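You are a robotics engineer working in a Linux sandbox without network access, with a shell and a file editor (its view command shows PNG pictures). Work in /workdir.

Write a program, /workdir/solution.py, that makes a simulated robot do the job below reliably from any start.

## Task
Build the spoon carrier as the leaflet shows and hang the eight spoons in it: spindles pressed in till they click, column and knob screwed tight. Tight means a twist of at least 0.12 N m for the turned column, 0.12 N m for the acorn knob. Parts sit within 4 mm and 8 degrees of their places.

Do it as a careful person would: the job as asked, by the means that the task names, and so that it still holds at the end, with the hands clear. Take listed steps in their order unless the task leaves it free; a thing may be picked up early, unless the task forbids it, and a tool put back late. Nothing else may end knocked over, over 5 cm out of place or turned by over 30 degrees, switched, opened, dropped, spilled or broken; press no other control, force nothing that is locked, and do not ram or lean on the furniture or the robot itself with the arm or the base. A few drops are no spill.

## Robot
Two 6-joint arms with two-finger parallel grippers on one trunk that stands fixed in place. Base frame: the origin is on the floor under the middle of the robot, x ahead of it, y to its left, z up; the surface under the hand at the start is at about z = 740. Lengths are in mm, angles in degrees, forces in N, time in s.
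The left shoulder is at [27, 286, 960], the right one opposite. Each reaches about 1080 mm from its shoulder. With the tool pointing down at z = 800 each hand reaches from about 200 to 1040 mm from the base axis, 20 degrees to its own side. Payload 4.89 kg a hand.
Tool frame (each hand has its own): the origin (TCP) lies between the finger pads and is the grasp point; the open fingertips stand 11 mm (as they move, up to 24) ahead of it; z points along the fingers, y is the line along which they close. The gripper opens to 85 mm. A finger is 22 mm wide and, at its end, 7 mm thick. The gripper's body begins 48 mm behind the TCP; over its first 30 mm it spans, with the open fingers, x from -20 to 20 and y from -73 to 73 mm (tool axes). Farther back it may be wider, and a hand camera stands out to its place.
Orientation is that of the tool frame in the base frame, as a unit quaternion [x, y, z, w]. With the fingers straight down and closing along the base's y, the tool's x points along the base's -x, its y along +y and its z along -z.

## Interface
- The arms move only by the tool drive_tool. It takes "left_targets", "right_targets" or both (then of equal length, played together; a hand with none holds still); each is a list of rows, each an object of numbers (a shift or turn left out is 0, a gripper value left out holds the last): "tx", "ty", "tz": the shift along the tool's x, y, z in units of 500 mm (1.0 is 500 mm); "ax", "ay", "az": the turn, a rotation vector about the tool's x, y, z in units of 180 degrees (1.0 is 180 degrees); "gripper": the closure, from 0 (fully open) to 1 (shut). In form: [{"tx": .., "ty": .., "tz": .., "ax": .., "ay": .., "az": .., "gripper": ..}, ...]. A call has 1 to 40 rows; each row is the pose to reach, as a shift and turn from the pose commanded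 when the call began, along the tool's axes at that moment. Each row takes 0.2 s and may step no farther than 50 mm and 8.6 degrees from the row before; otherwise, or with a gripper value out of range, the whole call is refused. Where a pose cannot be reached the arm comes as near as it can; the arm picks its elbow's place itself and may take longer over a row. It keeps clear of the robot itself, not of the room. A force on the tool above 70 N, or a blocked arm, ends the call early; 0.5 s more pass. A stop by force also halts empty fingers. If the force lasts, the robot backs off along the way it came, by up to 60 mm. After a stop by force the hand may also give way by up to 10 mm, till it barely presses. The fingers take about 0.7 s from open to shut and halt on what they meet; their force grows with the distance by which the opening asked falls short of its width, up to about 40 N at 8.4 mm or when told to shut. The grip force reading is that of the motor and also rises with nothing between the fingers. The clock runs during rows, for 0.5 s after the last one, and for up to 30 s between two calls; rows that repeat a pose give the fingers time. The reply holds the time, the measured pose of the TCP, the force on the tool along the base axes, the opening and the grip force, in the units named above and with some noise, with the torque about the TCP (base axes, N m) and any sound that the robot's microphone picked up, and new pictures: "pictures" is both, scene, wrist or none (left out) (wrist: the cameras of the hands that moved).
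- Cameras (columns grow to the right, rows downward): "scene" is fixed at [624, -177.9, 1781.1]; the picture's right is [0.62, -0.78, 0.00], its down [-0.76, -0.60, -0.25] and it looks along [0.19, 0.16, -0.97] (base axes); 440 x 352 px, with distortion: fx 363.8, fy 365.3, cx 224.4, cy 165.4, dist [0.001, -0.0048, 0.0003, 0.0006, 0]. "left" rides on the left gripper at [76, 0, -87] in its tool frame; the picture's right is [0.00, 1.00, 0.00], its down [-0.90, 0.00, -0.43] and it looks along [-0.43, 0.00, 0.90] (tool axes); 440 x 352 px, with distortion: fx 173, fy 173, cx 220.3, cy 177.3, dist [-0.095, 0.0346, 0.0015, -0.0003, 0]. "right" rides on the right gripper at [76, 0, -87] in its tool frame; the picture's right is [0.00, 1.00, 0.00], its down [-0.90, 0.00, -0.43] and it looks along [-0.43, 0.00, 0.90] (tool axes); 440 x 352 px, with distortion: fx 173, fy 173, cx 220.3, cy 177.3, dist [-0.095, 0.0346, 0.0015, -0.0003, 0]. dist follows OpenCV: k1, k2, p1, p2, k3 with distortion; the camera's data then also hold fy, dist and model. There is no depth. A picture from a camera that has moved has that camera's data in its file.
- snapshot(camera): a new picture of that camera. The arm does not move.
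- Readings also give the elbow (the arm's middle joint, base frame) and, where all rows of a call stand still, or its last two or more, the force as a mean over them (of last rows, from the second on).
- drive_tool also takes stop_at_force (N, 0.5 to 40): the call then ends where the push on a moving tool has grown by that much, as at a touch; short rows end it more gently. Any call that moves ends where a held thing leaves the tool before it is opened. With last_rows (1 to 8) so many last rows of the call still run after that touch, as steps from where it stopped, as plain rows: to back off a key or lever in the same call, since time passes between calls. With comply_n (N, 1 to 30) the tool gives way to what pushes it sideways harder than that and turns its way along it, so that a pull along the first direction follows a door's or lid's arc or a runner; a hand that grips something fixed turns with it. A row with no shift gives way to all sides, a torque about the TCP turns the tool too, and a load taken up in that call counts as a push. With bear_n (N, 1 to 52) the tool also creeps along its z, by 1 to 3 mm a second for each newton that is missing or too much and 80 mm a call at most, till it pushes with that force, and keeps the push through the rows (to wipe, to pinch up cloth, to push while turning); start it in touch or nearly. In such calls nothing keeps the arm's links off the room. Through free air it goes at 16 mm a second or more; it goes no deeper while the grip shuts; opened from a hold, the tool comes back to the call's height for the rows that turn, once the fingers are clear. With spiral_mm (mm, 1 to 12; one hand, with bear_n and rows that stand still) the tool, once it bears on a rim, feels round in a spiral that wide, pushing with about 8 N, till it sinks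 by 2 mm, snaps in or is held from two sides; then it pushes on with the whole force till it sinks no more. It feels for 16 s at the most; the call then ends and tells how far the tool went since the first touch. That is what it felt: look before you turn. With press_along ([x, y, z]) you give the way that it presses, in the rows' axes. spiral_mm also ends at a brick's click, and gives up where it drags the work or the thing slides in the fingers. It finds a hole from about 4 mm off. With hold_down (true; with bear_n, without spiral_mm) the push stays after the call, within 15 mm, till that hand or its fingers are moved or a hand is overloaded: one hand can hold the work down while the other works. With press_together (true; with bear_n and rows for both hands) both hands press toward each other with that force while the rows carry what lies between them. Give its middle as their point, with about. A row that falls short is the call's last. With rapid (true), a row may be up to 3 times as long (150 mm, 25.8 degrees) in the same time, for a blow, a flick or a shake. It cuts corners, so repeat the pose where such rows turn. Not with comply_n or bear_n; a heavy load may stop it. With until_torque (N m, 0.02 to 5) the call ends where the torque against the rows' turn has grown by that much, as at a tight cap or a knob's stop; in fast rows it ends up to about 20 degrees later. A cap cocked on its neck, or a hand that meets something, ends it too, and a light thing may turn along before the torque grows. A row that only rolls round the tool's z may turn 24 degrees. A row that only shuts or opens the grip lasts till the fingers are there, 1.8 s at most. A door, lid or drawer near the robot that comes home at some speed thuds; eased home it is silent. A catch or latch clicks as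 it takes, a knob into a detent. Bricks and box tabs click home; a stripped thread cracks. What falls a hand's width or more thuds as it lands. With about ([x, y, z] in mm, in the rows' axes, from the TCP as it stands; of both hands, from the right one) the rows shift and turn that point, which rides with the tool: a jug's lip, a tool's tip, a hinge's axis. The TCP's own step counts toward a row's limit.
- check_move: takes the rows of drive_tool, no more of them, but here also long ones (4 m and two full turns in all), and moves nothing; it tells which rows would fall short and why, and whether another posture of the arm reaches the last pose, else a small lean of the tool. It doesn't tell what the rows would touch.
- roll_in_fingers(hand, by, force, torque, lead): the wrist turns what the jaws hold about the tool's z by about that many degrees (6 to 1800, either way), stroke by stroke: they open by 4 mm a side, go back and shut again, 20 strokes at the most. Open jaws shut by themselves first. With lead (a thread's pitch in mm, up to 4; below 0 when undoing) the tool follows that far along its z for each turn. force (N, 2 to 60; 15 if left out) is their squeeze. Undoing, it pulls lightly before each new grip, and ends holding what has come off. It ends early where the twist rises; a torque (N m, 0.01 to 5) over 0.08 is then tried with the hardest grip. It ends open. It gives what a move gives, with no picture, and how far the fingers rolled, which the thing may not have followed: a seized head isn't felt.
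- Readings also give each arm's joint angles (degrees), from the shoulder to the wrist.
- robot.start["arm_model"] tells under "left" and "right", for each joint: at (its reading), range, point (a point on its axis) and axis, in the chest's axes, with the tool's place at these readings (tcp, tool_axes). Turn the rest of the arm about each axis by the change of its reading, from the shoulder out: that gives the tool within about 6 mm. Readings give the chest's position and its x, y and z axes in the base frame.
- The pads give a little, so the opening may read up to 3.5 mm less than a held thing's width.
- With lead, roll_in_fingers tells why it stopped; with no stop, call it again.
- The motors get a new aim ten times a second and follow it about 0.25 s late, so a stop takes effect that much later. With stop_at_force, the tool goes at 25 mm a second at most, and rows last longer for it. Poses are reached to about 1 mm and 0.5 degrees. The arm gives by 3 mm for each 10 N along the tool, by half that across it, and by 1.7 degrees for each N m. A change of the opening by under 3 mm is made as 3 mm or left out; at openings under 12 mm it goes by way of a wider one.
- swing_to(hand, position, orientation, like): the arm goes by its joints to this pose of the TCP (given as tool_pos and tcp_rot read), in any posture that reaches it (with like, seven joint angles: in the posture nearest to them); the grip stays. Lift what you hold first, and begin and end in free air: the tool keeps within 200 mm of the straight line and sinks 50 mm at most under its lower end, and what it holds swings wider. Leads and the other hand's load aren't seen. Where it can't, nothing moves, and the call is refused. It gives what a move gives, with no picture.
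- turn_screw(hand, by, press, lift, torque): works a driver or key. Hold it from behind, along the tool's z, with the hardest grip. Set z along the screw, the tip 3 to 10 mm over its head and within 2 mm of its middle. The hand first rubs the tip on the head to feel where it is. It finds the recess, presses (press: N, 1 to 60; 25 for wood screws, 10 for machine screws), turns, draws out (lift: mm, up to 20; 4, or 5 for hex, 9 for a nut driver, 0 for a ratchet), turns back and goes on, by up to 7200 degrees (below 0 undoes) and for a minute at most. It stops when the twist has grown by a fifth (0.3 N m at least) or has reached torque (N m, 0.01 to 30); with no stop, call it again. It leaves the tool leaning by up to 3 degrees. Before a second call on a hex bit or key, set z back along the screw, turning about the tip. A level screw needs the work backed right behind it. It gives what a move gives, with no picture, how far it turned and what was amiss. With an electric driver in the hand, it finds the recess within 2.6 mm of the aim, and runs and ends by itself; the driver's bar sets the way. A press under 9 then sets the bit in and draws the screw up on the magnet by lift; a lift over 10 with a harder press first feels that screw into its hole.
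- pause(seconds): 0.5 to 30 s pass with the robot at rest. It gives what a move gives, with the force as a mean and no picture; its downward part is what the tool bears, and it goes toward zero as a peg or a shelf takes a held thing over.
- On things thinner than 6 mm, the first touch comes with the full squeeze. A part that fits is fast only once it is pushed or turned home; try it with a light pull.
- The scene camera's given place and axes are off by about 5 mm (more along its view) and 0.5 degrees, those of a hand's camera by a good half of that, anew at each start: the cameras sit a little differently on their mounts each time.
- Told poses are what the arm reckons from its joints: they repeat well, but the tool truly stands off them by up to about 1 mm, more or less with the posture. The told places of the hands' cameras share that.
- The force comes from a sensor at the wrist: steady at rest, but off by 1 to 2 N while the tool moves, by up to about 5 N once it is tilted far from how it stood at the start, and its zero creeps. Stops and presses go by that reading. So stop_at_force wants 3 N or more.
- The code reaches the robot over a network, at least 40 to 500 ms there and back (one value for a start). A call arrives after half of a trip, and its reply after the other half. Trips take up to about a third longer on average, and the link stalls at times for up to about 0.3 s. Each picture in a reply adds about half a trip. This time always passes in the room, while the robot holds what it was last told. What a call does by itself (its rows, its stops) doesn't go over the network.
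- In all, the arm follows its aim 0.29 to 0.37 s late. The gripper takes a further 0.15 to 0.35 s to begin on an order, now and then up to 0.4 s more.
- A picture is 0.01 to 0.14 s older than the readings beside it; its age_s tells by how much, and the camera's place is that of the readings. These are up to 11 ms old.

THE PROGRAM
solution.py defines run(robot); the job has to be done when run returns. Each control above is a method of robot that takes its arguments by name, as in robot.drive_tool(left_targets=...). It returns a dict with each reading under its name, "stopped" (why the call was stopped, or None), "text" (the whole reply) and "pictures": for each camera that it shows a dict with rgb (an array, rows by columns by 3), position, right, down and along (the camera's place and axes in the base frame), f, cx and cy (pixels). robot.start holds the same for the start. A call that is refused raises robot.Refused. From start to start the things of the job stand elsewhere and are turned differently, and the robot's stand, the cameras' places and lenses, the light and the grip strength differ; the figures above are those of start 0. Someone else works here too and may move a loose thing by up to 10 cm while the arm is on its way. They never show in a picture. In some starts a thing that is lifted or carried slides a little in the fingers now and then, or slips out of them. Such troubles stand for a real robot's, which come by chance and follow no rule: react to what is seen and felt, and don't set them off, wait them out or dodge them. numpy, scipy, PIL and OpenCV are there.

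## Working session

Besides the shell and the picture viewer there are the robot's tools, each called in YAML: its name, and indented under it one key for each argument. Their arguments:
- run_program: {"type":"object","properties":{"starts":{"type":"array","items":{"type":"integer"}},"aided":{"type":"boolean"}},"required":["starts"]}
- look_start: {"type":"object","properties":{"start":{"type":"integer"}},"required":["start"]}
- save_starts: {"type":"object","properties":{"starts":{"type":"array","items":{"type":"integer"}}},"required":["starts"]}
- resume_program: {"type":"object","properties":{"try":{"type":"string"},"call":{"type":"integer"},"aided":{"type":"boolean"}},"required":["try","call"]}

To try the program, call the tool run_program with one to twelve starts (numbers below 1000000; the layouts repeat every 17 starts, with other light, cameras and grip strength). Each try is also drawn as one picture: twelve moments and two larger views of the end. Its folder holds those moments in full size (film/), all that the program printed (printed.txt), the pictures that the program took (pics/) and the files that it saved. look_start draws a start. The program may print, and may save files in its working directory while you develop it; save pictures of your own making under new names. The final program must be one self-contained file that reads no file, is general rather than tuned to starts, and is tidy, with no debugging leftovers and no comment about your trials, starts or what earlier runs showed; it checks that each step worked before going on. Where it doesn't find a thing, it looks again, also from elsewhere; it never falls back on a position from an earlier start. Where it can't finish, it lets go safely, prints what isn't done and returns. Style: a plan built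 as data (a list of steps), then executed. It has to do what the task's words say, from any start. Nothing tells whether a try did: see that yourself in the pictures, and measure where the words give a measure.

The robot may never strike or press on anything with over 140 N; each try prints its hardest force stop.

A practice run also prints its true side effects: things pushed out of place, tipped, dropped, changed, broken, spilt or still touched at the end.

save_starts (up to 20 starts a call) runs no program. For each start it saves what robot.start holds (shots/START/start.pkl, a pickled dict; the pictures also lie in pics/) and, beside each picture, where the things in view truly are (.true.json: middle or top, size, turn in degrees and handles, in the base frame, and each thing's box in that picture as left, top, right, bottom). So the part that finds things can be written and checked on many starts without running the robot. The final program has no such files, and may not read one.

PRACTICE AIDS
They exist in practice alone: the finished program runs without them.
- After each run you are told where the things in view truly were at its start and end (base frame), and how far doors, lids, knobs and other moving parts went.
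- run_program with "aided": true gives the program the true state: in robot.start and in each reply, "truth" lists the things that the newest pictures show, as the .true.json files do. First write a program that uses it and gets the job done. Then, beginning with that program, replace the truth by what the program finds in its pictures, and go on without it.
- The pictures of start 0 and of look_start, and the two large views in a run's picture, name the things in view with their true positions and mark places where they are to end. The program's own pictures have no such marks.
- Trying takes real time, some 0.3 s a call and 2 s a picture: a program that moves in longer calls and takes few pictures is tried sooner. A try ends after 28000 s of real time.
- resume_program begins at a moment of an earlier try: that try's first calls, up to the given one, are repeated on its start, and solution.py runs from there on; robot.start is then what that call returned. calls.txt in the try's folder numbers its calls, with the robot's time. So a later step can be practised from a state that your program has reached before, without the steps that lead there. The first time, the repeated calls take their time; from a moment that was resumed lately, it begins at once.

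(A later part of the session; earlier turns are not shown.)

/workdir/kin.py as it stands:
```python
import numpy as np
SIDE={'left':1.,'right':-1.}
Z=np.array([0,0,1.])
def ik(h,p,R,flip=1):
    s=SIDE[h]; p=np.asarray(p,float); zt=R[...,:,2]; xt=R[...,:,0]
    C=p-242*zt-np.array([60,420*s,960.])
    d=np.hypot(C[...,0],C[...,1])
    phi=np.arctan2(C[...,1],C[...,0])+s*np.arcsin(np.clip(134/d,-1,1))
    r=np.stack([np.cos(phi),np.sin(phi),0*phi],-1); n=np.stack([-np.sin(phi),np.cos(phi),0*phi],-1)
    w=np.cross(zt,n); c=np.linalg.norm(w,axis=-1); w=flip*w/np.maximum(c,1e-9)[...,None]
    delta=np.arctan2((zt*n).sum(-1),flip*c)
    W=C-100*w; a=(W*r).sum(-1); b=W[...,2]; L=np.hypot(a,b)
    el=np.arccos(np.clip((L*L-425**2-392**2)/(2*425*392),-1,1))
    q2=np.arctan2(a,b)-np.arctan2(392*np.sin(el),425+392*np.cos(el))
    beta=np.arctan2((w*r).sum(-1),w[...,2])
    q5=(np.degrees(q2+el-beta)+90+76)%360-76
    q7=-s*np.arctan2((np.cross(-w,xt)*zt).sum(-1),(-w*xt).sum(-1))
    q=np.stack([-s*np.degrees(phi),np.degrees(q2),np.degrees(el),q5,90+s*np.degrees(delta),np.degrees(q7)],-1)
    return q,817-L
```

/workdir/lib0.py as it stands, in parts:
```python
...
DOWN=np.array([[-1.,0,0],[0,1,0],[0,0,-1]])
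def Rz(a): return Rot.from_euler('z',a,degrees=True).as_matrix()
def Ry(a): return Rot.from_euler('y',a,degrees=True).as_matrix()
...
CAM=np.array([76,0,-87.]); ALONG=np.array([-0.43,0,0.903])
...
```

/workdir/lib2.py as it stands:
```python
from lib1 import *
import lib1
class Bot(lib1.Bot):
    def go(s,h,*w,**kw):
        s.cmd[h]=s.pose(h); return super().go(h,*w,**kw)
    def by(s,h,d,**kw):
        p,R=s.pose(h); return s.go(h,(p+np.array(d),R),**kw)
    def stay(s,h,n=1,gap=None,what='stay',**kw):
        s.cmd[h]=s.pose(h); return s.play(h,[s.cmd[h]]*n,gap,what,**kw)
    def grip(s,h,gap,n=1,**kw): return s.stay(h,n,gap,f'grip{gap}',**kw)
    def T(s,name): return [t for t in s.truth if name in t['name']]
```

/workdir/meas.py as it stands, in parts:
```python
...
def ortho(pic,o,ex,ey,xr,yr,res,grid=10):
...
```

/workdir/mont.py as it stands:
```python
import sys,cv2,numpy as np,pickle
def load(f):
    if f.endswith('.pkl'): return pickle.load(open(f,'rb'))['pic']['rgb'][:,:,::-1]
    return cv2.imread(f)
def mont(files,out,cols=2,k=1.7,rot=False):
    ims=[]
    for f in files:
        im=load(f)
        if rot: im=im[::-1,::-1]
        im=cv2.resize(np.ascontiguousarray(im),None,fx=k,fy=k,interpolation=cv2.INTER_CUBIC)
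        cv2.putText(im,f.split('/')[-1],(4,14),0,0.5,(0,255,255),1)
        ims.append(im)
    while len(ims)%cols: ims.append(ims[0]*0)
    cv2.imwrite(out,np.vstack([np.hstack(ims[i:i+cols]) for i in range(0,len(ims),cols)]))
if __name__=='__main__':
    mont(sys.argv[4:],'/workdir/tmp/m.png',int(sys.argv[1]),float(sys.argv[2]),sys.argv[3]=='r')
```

View /workdir/tmp/m.png

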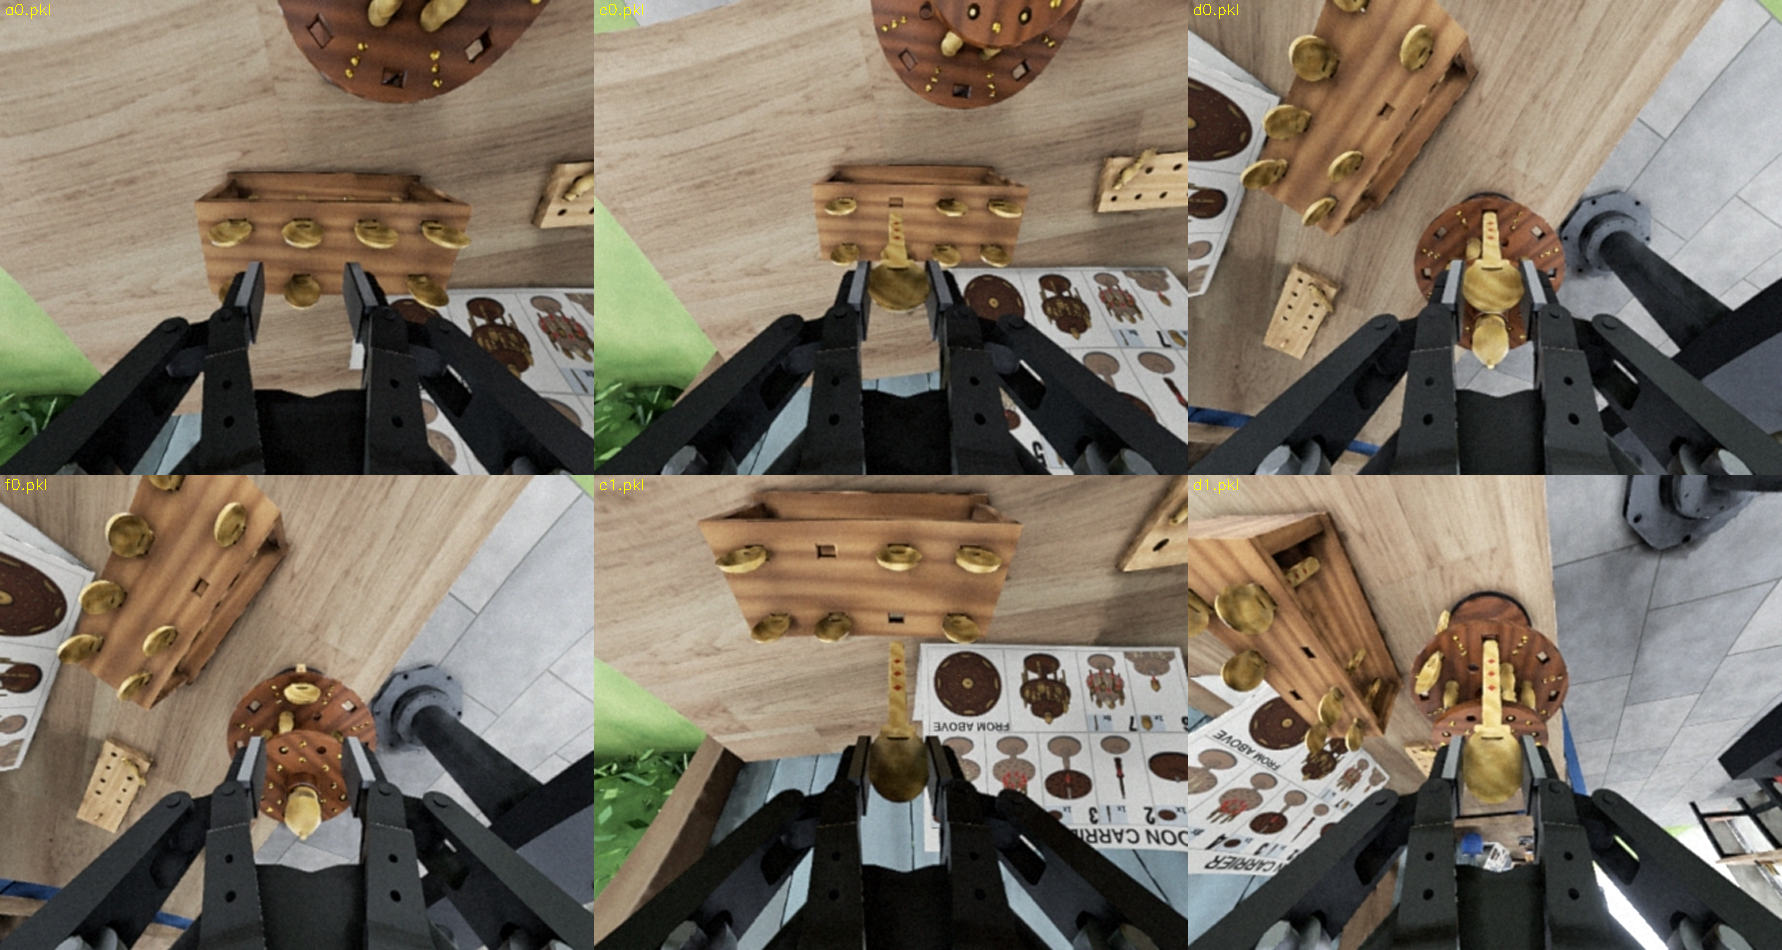

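```bash
cd /workdir; python3 - <<'E'
import pickle,glob
for f in ['020_start4/k82']+[f'021_start4/{n}' for n in 'a0 d0 f0 d1 f2 v'.split()]:
    d=pickle.load(open(f'runs/{f}.pkl','rb'))
    print(f,[(t['name'][-4:],t['centre'],t['yaw']) for t in d['truth'] if t['name'][-4:] in('knob','lumn')])
E
tail -n 4 runs/020_start4/calls.txt; sed -n '314,320p' runs/021_start4/calls.txt; python3 - <<'E'
from meas import *
import pickle
ims=[]
for n in ('c1','d1','c0'):
    d=pickle.load(open(f'runs/021_start4/{n}.pkl','rb'));p=d['pic']
    t=max([t for t in d['truth'] if 'spoon' in t['name']],key=lambda t:t['centre'][2])
    c=np.array(t['centre']);ims.append(ortho(p,c-65.3*Z,Rz(t['yaw'])[:,0],Z,(-25,25),(-10,140),0.15,10))
cv2.imwrite('tmp/m.png',np.hstack(ims))
E
```

```text
020_start4/k82 [('lumn', [696.0, -7.0, 865.0], 136.0), ('knob', [696.0, -7.0, 958.0], -117.0)]
021_start4/a0 [('lumn', [696.0, -8.0, 865.0], 136.0)]
021_start4/d0 [('lumn', [696.0, -8.0, 865.0], 136.0), ('knob', [696.0, -8.0, 958.0], -96.0)]
021_start4/f0 [('lumn', [696.0, -8.0, 865.0], 136.0), ('knob', [696.0, -8.0, 958.0], -96.0)]
021_start4/d1 [('lumn', [696.0, -8.0, 865.0], 136.0)]
021_start4/f2 [('lumn', [696.0, -8.0, 865.0], 136.0), ('knob', [696.0, -8.0, 958.0], -96.0)]
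021_start4/v [('lumn', [696.0, -8.0, 865.0], 136.0), ('knob', [696.0, -8.0, 958.0], -96.0)]
316 682.1 s roll_in_fingers
317 682.2 s snapshot
318 745.0 s roll_in_fingers
319 745.1 s snapshot
314 627.8 s roll_in_fingers
315 627.9 s snapshot
316 682.0 s roll_in_fingers
317 682.0 s snapshot
318 745.7 s roll_in_fingers
319 745.8 s snapshot
320 747.2 s drive_tool
```

View /workdir/tmp/m.png

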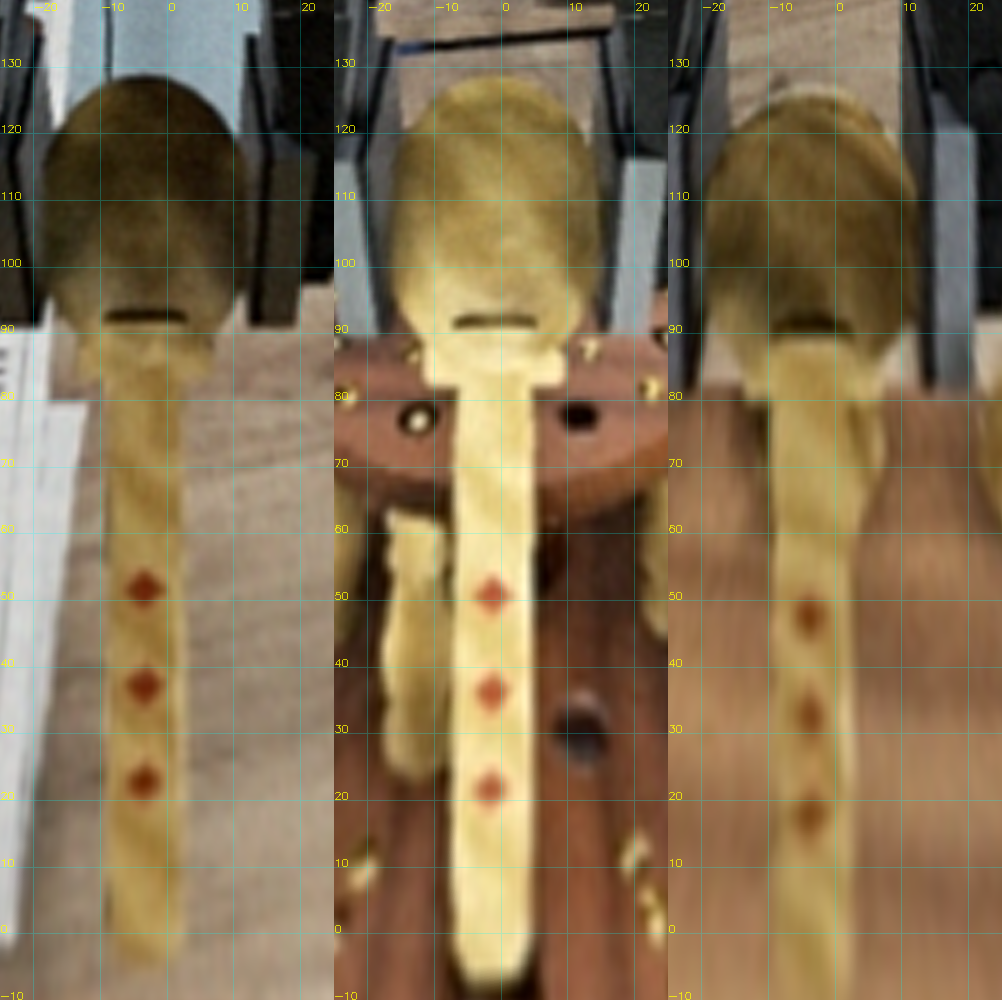

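```bash
cd /workdir; python3 - <<'E'
import pickle,numpy as np
from lib1 import *
for i in range(17):
    s=pickle.load(open(f'shots/{i}/start.pkl','rb'))
    o=''
    for h in SIDE:
        p=np.array(s[h+'_tool_pos']);R=Rot.from_quat(s[h+'_tcp_rot']).as_matrix()
        q,m=ik(h,p,R); j=np.array(s[h+'_joint angles'])[[0,1,3,4,5,6]]
        o+=f" {p.round()} {np.abs(q-j).max():.1f} yaw{np.degrees(np.arctan2(-R[1,0],-R[0,0])):.0f}"
    print(i,s['chest position'],o)
print(s['arm_model']['left'])
E
cat > solution.py <<'E'
import sys,os
sys.path.insert(0,'/workdir')
from lib2 import *
def run(robot):
    b=Bot(robot); b.rep=lambda *a:None
    seen={}
    def snap(h,n):
        b.snap(h,n)
        for t in b.truth: seen[(t['name'],tuple(np.round(np.array(t['centre'])/12)))]=t
    def T(n): return np.array([t['centre'] for t in seen.values() if n in t['name']])
    park={h:(np.array([430,SIDE[h]*520,1060.]),DOWN) for h in SIDE}
    b.go('right',park['right'])
    for h in ('left','right'):
        s=SIDE[h]
        for k,(c,hd,lean) in enumerate([((700,s*260,1090),0,8),((840,s*300,1120),-s*95,22),((850,s*150,1130),-s*150,10),((830,s*130,1060),s*80,22)]):
            R=Rz(hd)@Ry(lean)@DOWN
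            try: b.go(h,(np.array(c)-R@CAM,R),hold=0); snap(h,f'{h[0]}s{k}')
            except RuntimeError as e: print(h,k,e)
        for n in ('slotted','small','column','foot','spindle','knob','spoon'):
            P=T(n)
            if not len(P): continue
            P=P.mean(0)
            if (P[1]>0)!=(s>0): continue
            hd=np.degrees(np.arctan2(P[1]-420*s,P[0]-60))
            for j,dh in enumerate((0,s*60)):
              for lean in (0,-10,-20,-30):
                R=Rz(hd+dh*(1 if lean==0 else 0.5))@Ry(lean)@DOWN; d=R@Ry(10)@ALONG
                p=P-250*d-R@CAM
                if p[2]<930: p=p+d*(930-p[2])/d[2]
                try: b.go(h,(p,R),hold=0); snap(h,f'{h[0]}_{n}{j}'); break
                except RuntimeError as e: pass
        b.go(h,([600,s*300,1030],DOWN),park[h],hold=0)
    pickle.dump(list(seen.values()),open('seen.pkl','wb'))
    print(b.last['clock'],time.time()-b.t0,time.time())
E
```

```text
0 [-0.0, -0.0, 960.1]  [ 537.  166. 1004.] 0.1 yaw-0 [ 632. -267. 1092.] 0.1 yaw-0
1 [-0.0, 0.0, 960.0]  [ 662.  274. 1010.] 0.1 yaw-0 [ 557. -266. 1111.] 0.0 yaw-0
2 [-0.1, 0.1, 959.8]  [ 496.  261. 1109.] 0.0 yaw-0 [ 588. -241. 1012.] 0.1 yaw-0
3 [0.1, 0.2, 960.0]  [ 534.  171. 1101.] 0.0 yaw-0 [ 693. -336. 1044.] 0.1 yaw0
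4 [0.1, 0.2, 960.2]  [ 518.  214. 1053.] 0.1 yaw-0 [ 607. -304. 1099.] 0.1 yaw0
5 [-0.0, -0.0, 960.0]  [ 545.  285. 1061.] 0.1 yaw0 [ 527. -191. 1108.] 0.1 yaw-0
6 [0.2, -0.1, 960.0]  [ 425.  547. 1052.] 0.1 yaw-0 [ 494. -347. 1009.] 0.0 yaw-0
7 [0.1, -0.1, 960.1]  [ 570.  177. 1058.] 0.1 yaw-0 [ 388. -625. 1037.] 0.1 yaw-0
8 [0.1, 0.1, 960.1]  [ 676.  315. 1034.] 0.1 yaw0 [ 556. -255. 1056.] 0.1 yaw-0
9 [0.1, -0.0, 960.0]  [ 653.  348. 1049.] 0.0 yaw-0 [ 644. -296. 1006.] 0.0 yaw-0
10 [0.1, -0.0, 960.1]  [ 384.  620. 1059.] 0.1 yaw-0 [ 521. -207. 1079.] 0.1 yaw-0
11 [0.1, -0.1, 960.0]  [ 628.  192. 1030.] 0.0 yaw-0 [ 607. -393. 1098.] 0.1 yaw-0
12 [0.1, -0.1, 960.0]  [ 662.  375. 1069.] 0.1 yaw-0 [ 656. -285. 1013.] 0.1 yaw0
13 [0.0, 0.2, 959.9]  [ 644.  367. 1035.] 0.0 yaw-0 [ 397. -596. 1078.] 0.1 yaw-0
14 [-0.1, 0.1, 960.1]  [ 570.  239. 1072.] 0.0 yaw-0 [ 652. -236. 1010.] 0.1 yaw-0
15 [0.0, 0.2, 960.0]  [ 386.  627. 1049.] 0.0 yaw-0 [ 573. -241. 1087.] 0.0 yaw-0
16 [-0.1, -0.1, 959.7]  [ 592.  162. 1107.] 0.0 yaw-0 [ 612. -383. 1088.] 0.1 yaw-0
{'at': [12.78, 11.47, 0.0, 82.62, 94.13, 89.97, 12.79], 'range': [[-170.0, 170.0], [-95.0, 112.0], [0.0, 0.0], [2.0, 164.0], [-66.0, 273.0], [-170.0, 170.0], [-175.0, 175.0]], 'point': [[60.0, 420.0, 0.0], [29.5, 285.4, 0.0], [29.5, 285.4, 0.0], [140.9, 394.5, 416.5], [522.2, 308.0, 388.5], [494.1, 184.1, 388.5], [591.7, 162.0, 288.6]], 'axis': [[0.0, 0.0, -1.0], [0.2212, 0.9752, 0.0], [0.0, 0.0, 0.0], [0.2212, 0.9752, 0.0], [-0.2212, -0.9752, 0.0], [0.9752, -0.2212, 0.0007], [-0.0005, 0.0007, 1.0]], 'slides': [False, False, False, False, False, False, False], 'tcp': [591.8, 161.9, 146.6], 'tool_axes': [[-1.0, -0.0002, -0.0005], [-0.0002, 1.0, -0.0007], [0.0005, -0.0007, -1.0]]}
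```

run_program:
  starts: [17,18,19]
  aided: true

```text
start 17: the program ran to its end; ended at 76 s after 49 calls; force stops 0; side effects: none; picture: runs/022_start17/film.png
truly, at the start (base frame, mm): round foot middle [889.0, -42.0, 766.0], turned -79.0 degrees; slotted wheel middle [749.0, 339.0, 751.0], turned -71.0 degrees; small wheel middle [715.0, 21.0, 751.0], turned -55.0 degrees; boxwood spoon middle [831.0, -181.0, 829.0], turned -101.0 degrees; boxwood spoon middle [820.0, -236.0, 829.0], turned -101.0 degrees; boxwood spoon middle [809.0, -291.0, 829.0], turned -101.0 degrees; boxwood spoon middle [798.0, -346.0, 829.0], turned -101.0 degrees; boxwood spoon middle [885.0, -192.0, 829.0], turned -101.0 degrees; boxwood spoon middle [875.0, -247.0, 829.0], turned -101.0 degrees; boxwood spoon middle [864.0, -302.0, 829.0], turned -101.0 degrees; boxwood spoon middle [853.0, -357.0, 829.0], turned -101.0 degrees; turned column middle [987.0, 207.0, 755.0], turned 155.0 degrees; acorn knob middle [976.0, -257.0, 753.0], turned -86.0 degrees; turned spindle middle [913.0, 300.0, 781.0], turned -98.0 degrees; turned spindle middle [907.0, 262.0, 781.0], turned -98.0 degrees; turned spindle middle [902.0, 224.0, 781.0], turned -98.0 degrees
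truly, at the end (base frame, mm): round foot middle [889.0, -42.0, 766.0], turned -79.0 degrees; slotted wheel middle [749.0, 339.0, 751.0], turned -71.0 degrees; small wheel middle [715.0, 21.0, 751.0], turned -55.0 degrees; boxwood spoon middle [831.0, -181.0, 829.0], turned -101.0 degrees; boxwood spoon middle [820.0, -236.0, 829.0], turned -101.0 degrees; boxwood spoon middle [809.0, -291.0, 829.0], turned -101.0 degrees; boxwood spoon middle [798.0, -346.0, 829.0], turned -101.0 degrees; boxwood spoon middle [885.0, -192.0, 829.0], turned -101.0 degrees; boxwood spoon middle [875.0, -247.0, 829.0], turned -101.0 degrees; boxwood spoon middle [864.0, -302.0, 829.0], turned -101.0 degrees; boxwood spoon middle [853.0, -357.0, 829.0], turned -101.0 degrees; turned column middle [987.0, 207.0, 755.0], turned 155.0 degrees; acorn knob middle [976.0, -257.0, 753.0], turned -86.0 degrees; turned spindle middle [913.0, 300.0, 781.0], turned -98.0 degrees; turned spindle middle [907.0, 262.0, 781.0], turned -98.0 degrees; turned spindle middle [902.0, 224.0, 781.0], turned -98.0 degrees
75.7 68.3519115447998 1798464354.049284

start 18: the program ran to its end; ended at 95 s after 49 calls; force stops 0; side effects: none; picture: runs/022_start18/film.png
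truly, at the start (base frame, mm): round foot middle [844.0, -57.0, 766.0], turned 92.0 degrees; slotted wheel middle [726.0, 386.0, 751.0], turned 88.0 degrees; small wheel middle [694.0, 228.0, 751.0], turned -87.0 degrees; boxwood spoon middle [771.0, -227.0, 829.0], turned -89.0 degrees; boxwood spoon middle [773.0, -283.0, 829.0], turned -89.0 degrees; boxwood spoon middle [774.0, -339.0, 829.0], turned -89.0 degrees; boxwood spoon middle [776.0, -395.0, 829.0], turned -89.0 degrees; boxwood spoon middle [827.0, -226.0, 829.0], turned -89.0 degrees; boxwood spoon middle [829.0, -282.0, 829.0], turned -89.0 degrees; boxwood spoon middle [830.0, -338.0, 829.0], turned -89.0 degrees; boxwood spoon middle [832.0, -394.0, 829.0], turned -89.0 degrees; turned column middle [925.0, 119.0, 755.0], turned -171.0 degrees; acorn knob middle [976.0, -137.0, 753.0], turned 142.0 degrees; turned spindle middle [914.0, 298.0, 781.0], turned -117.0 degrees; turned spindle middle [897.0, 264.0, 781.0], turned -117.0 degrees; turned spindle middle [879.0, 230.0, 781.0], turned -117.0 degrees
truly, at the end (base frame, mm): round foot middle [844.0, -57.0, 766.0], turned 92.0 degrees; slotted wheel middle [726.0, 386.0, 751.0], turned 88.0 degrees; small wheel middle [694.0, 228.0, 751.0], turned -87.0 degrees; boxwood spoon middle [771.0, -227.0, 829.0], turned -89.0 degrees; boxwood spoon middle [773.0, -283.0, 829.0], turned -89.0 degrees; boxwood spoon middle [774.0, -339.0, 829.0], turned -89.0 degrees; boxwood spoon middle [776.0, -395.0, 829.0], turned -89.0 degrees; boxwood spoon middle [827.0, -226.0, 829.0], turned -89.0 degrees; boxwood spoon middle [829.0, -282.0, 829.0], turned -89.0 degrees; boxwood spoon middle [830.0, -338.0, 829.0], turned -89.0 degrees; boxwood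 spoon middle [832.0, -394.0, 829.0], turned -89.0 degrees; turned column middle [925.0, 119.0, 755.0], turned -171.0 degrees; acorn knob middle [976.0, -137.0, 753.0], turned 142.0 degrees; turned spindle middle [914.0, 298.0, 781.0], turned -117.0 degrees; turned spindle middle [897.0, 264.0, 781.0], turned -117.0 degrees; turned spindle middle [879.0, 230.0, 781.0], turned -117.0 degrees
94.8 78.8088014125824 1798464364.271146

start 19: the program ran to its end; ended at 83 s after 49 calls; force stops 0; side effects: none; picture: runs/022_start19/film.png
truly, at the start (base frame, mm): round foot middle [712.0, -194.0, 766.0], turned -174.0 degrees; slotted wheel middle [718.0, 458.0, 751.0], turned -168.0 degrees; small wheel middle [860.0, 64.0, 751.0], turned -31.0 degrees; boxwood spoon middle [843.0, -113.0, 829.0], turned -71.0 degrees; boxwood spoon middle [861.0, -166.0, 829.0], turned -71.0 degrees; boxwood spoon middle [879.0, -219.0, 829.0], turned -71.0 degrees; boxwood spoon middle [897.0, -272.0, 829.0], turned -71.0 degrees; boxwood spoon middle [896.0, -95.0, 829.0], turned -71.0 degrees; boxwood spoon middle [914.0, -148.0, 829.0], turned -71.0 degrees; boxwood spoon middle [932.0, -201.0, 829.0], turned -71.0 degrees; boxwood spoon middle [950.0, -254.0, 829.0], turned -71.0 degrees; turned column middle [643.0, 275.0, 755.0], turned 71.0 degrees; acorn knob middle [737.0, 163.0, 753.0], turned 75.0 degrees; turned spindle middle [862.0, 377.0, 781.0], turned -93.0 degrees; turned spindle middle [860.0, 339.0, 781.0], turned -93.0 degrees; turned spindle middle [858.0, 301.0, 781.0], turned -93.0 degrees
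truly, at the end (base frame, mm): round foot middle [712.0, -194.0, 766.0], turned -174.0 degrees; slotted wheel middle [718.0, 458.0, 751.0], turned -168.0 degrees; small wheel middle [860.0, 64.0, 751.0], turned -31.0 degrees; boxwood spoon middle [843.0, -113.0, 829.0], turned -71.0 degrees; boxwood spoon middle [861.0, -166.0, 829.0], turned -71.0 degrees; boxwood spoon middle [879.0, -219.0, 829.0], turned -71.0 degrees; boxwood spoon middle [897.0, -272.0, 829.0], turned -71.0 degrees; boxwood spoon middle [896.0, -95.0, 829.0], turned -71.0 degrees; boxwood spoon middle [914.0, -148.0, 829.0], turned -71.0 degrees; boxwood spoon middle [932.0, -201.0, 829.0], turned -71.0 degrees; boxwood spoon middle [950.0, -254.0, 829.0], turned -71.0 degrees; turned column middle [643.0, 275.0, 755.0], turned 71.0 degrees; acorn knob middle [737.0, 163.0, 753.0], turned 75.0 degrees; turned spindle middle [862.0, 377.0, 781.0], turned -93.0 degrees; turned spindle middle [860.0, 339.0, 781.0], turned -93.0 degrees; turned spindle middle [858.0, 301.0, 781.0], turned -93.0 degrees
83.0 72.01223969459534 1798464355.660592
```

```bash
cd /workdir; python3 mont.py 4 1.0 n runs/022_start17/{ls0,ls1,ls2,ls3,rs0,rs1,rs2,rs3}.pkl runs/022_start17/?_*0.pkl
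```

```text
(no output)
```

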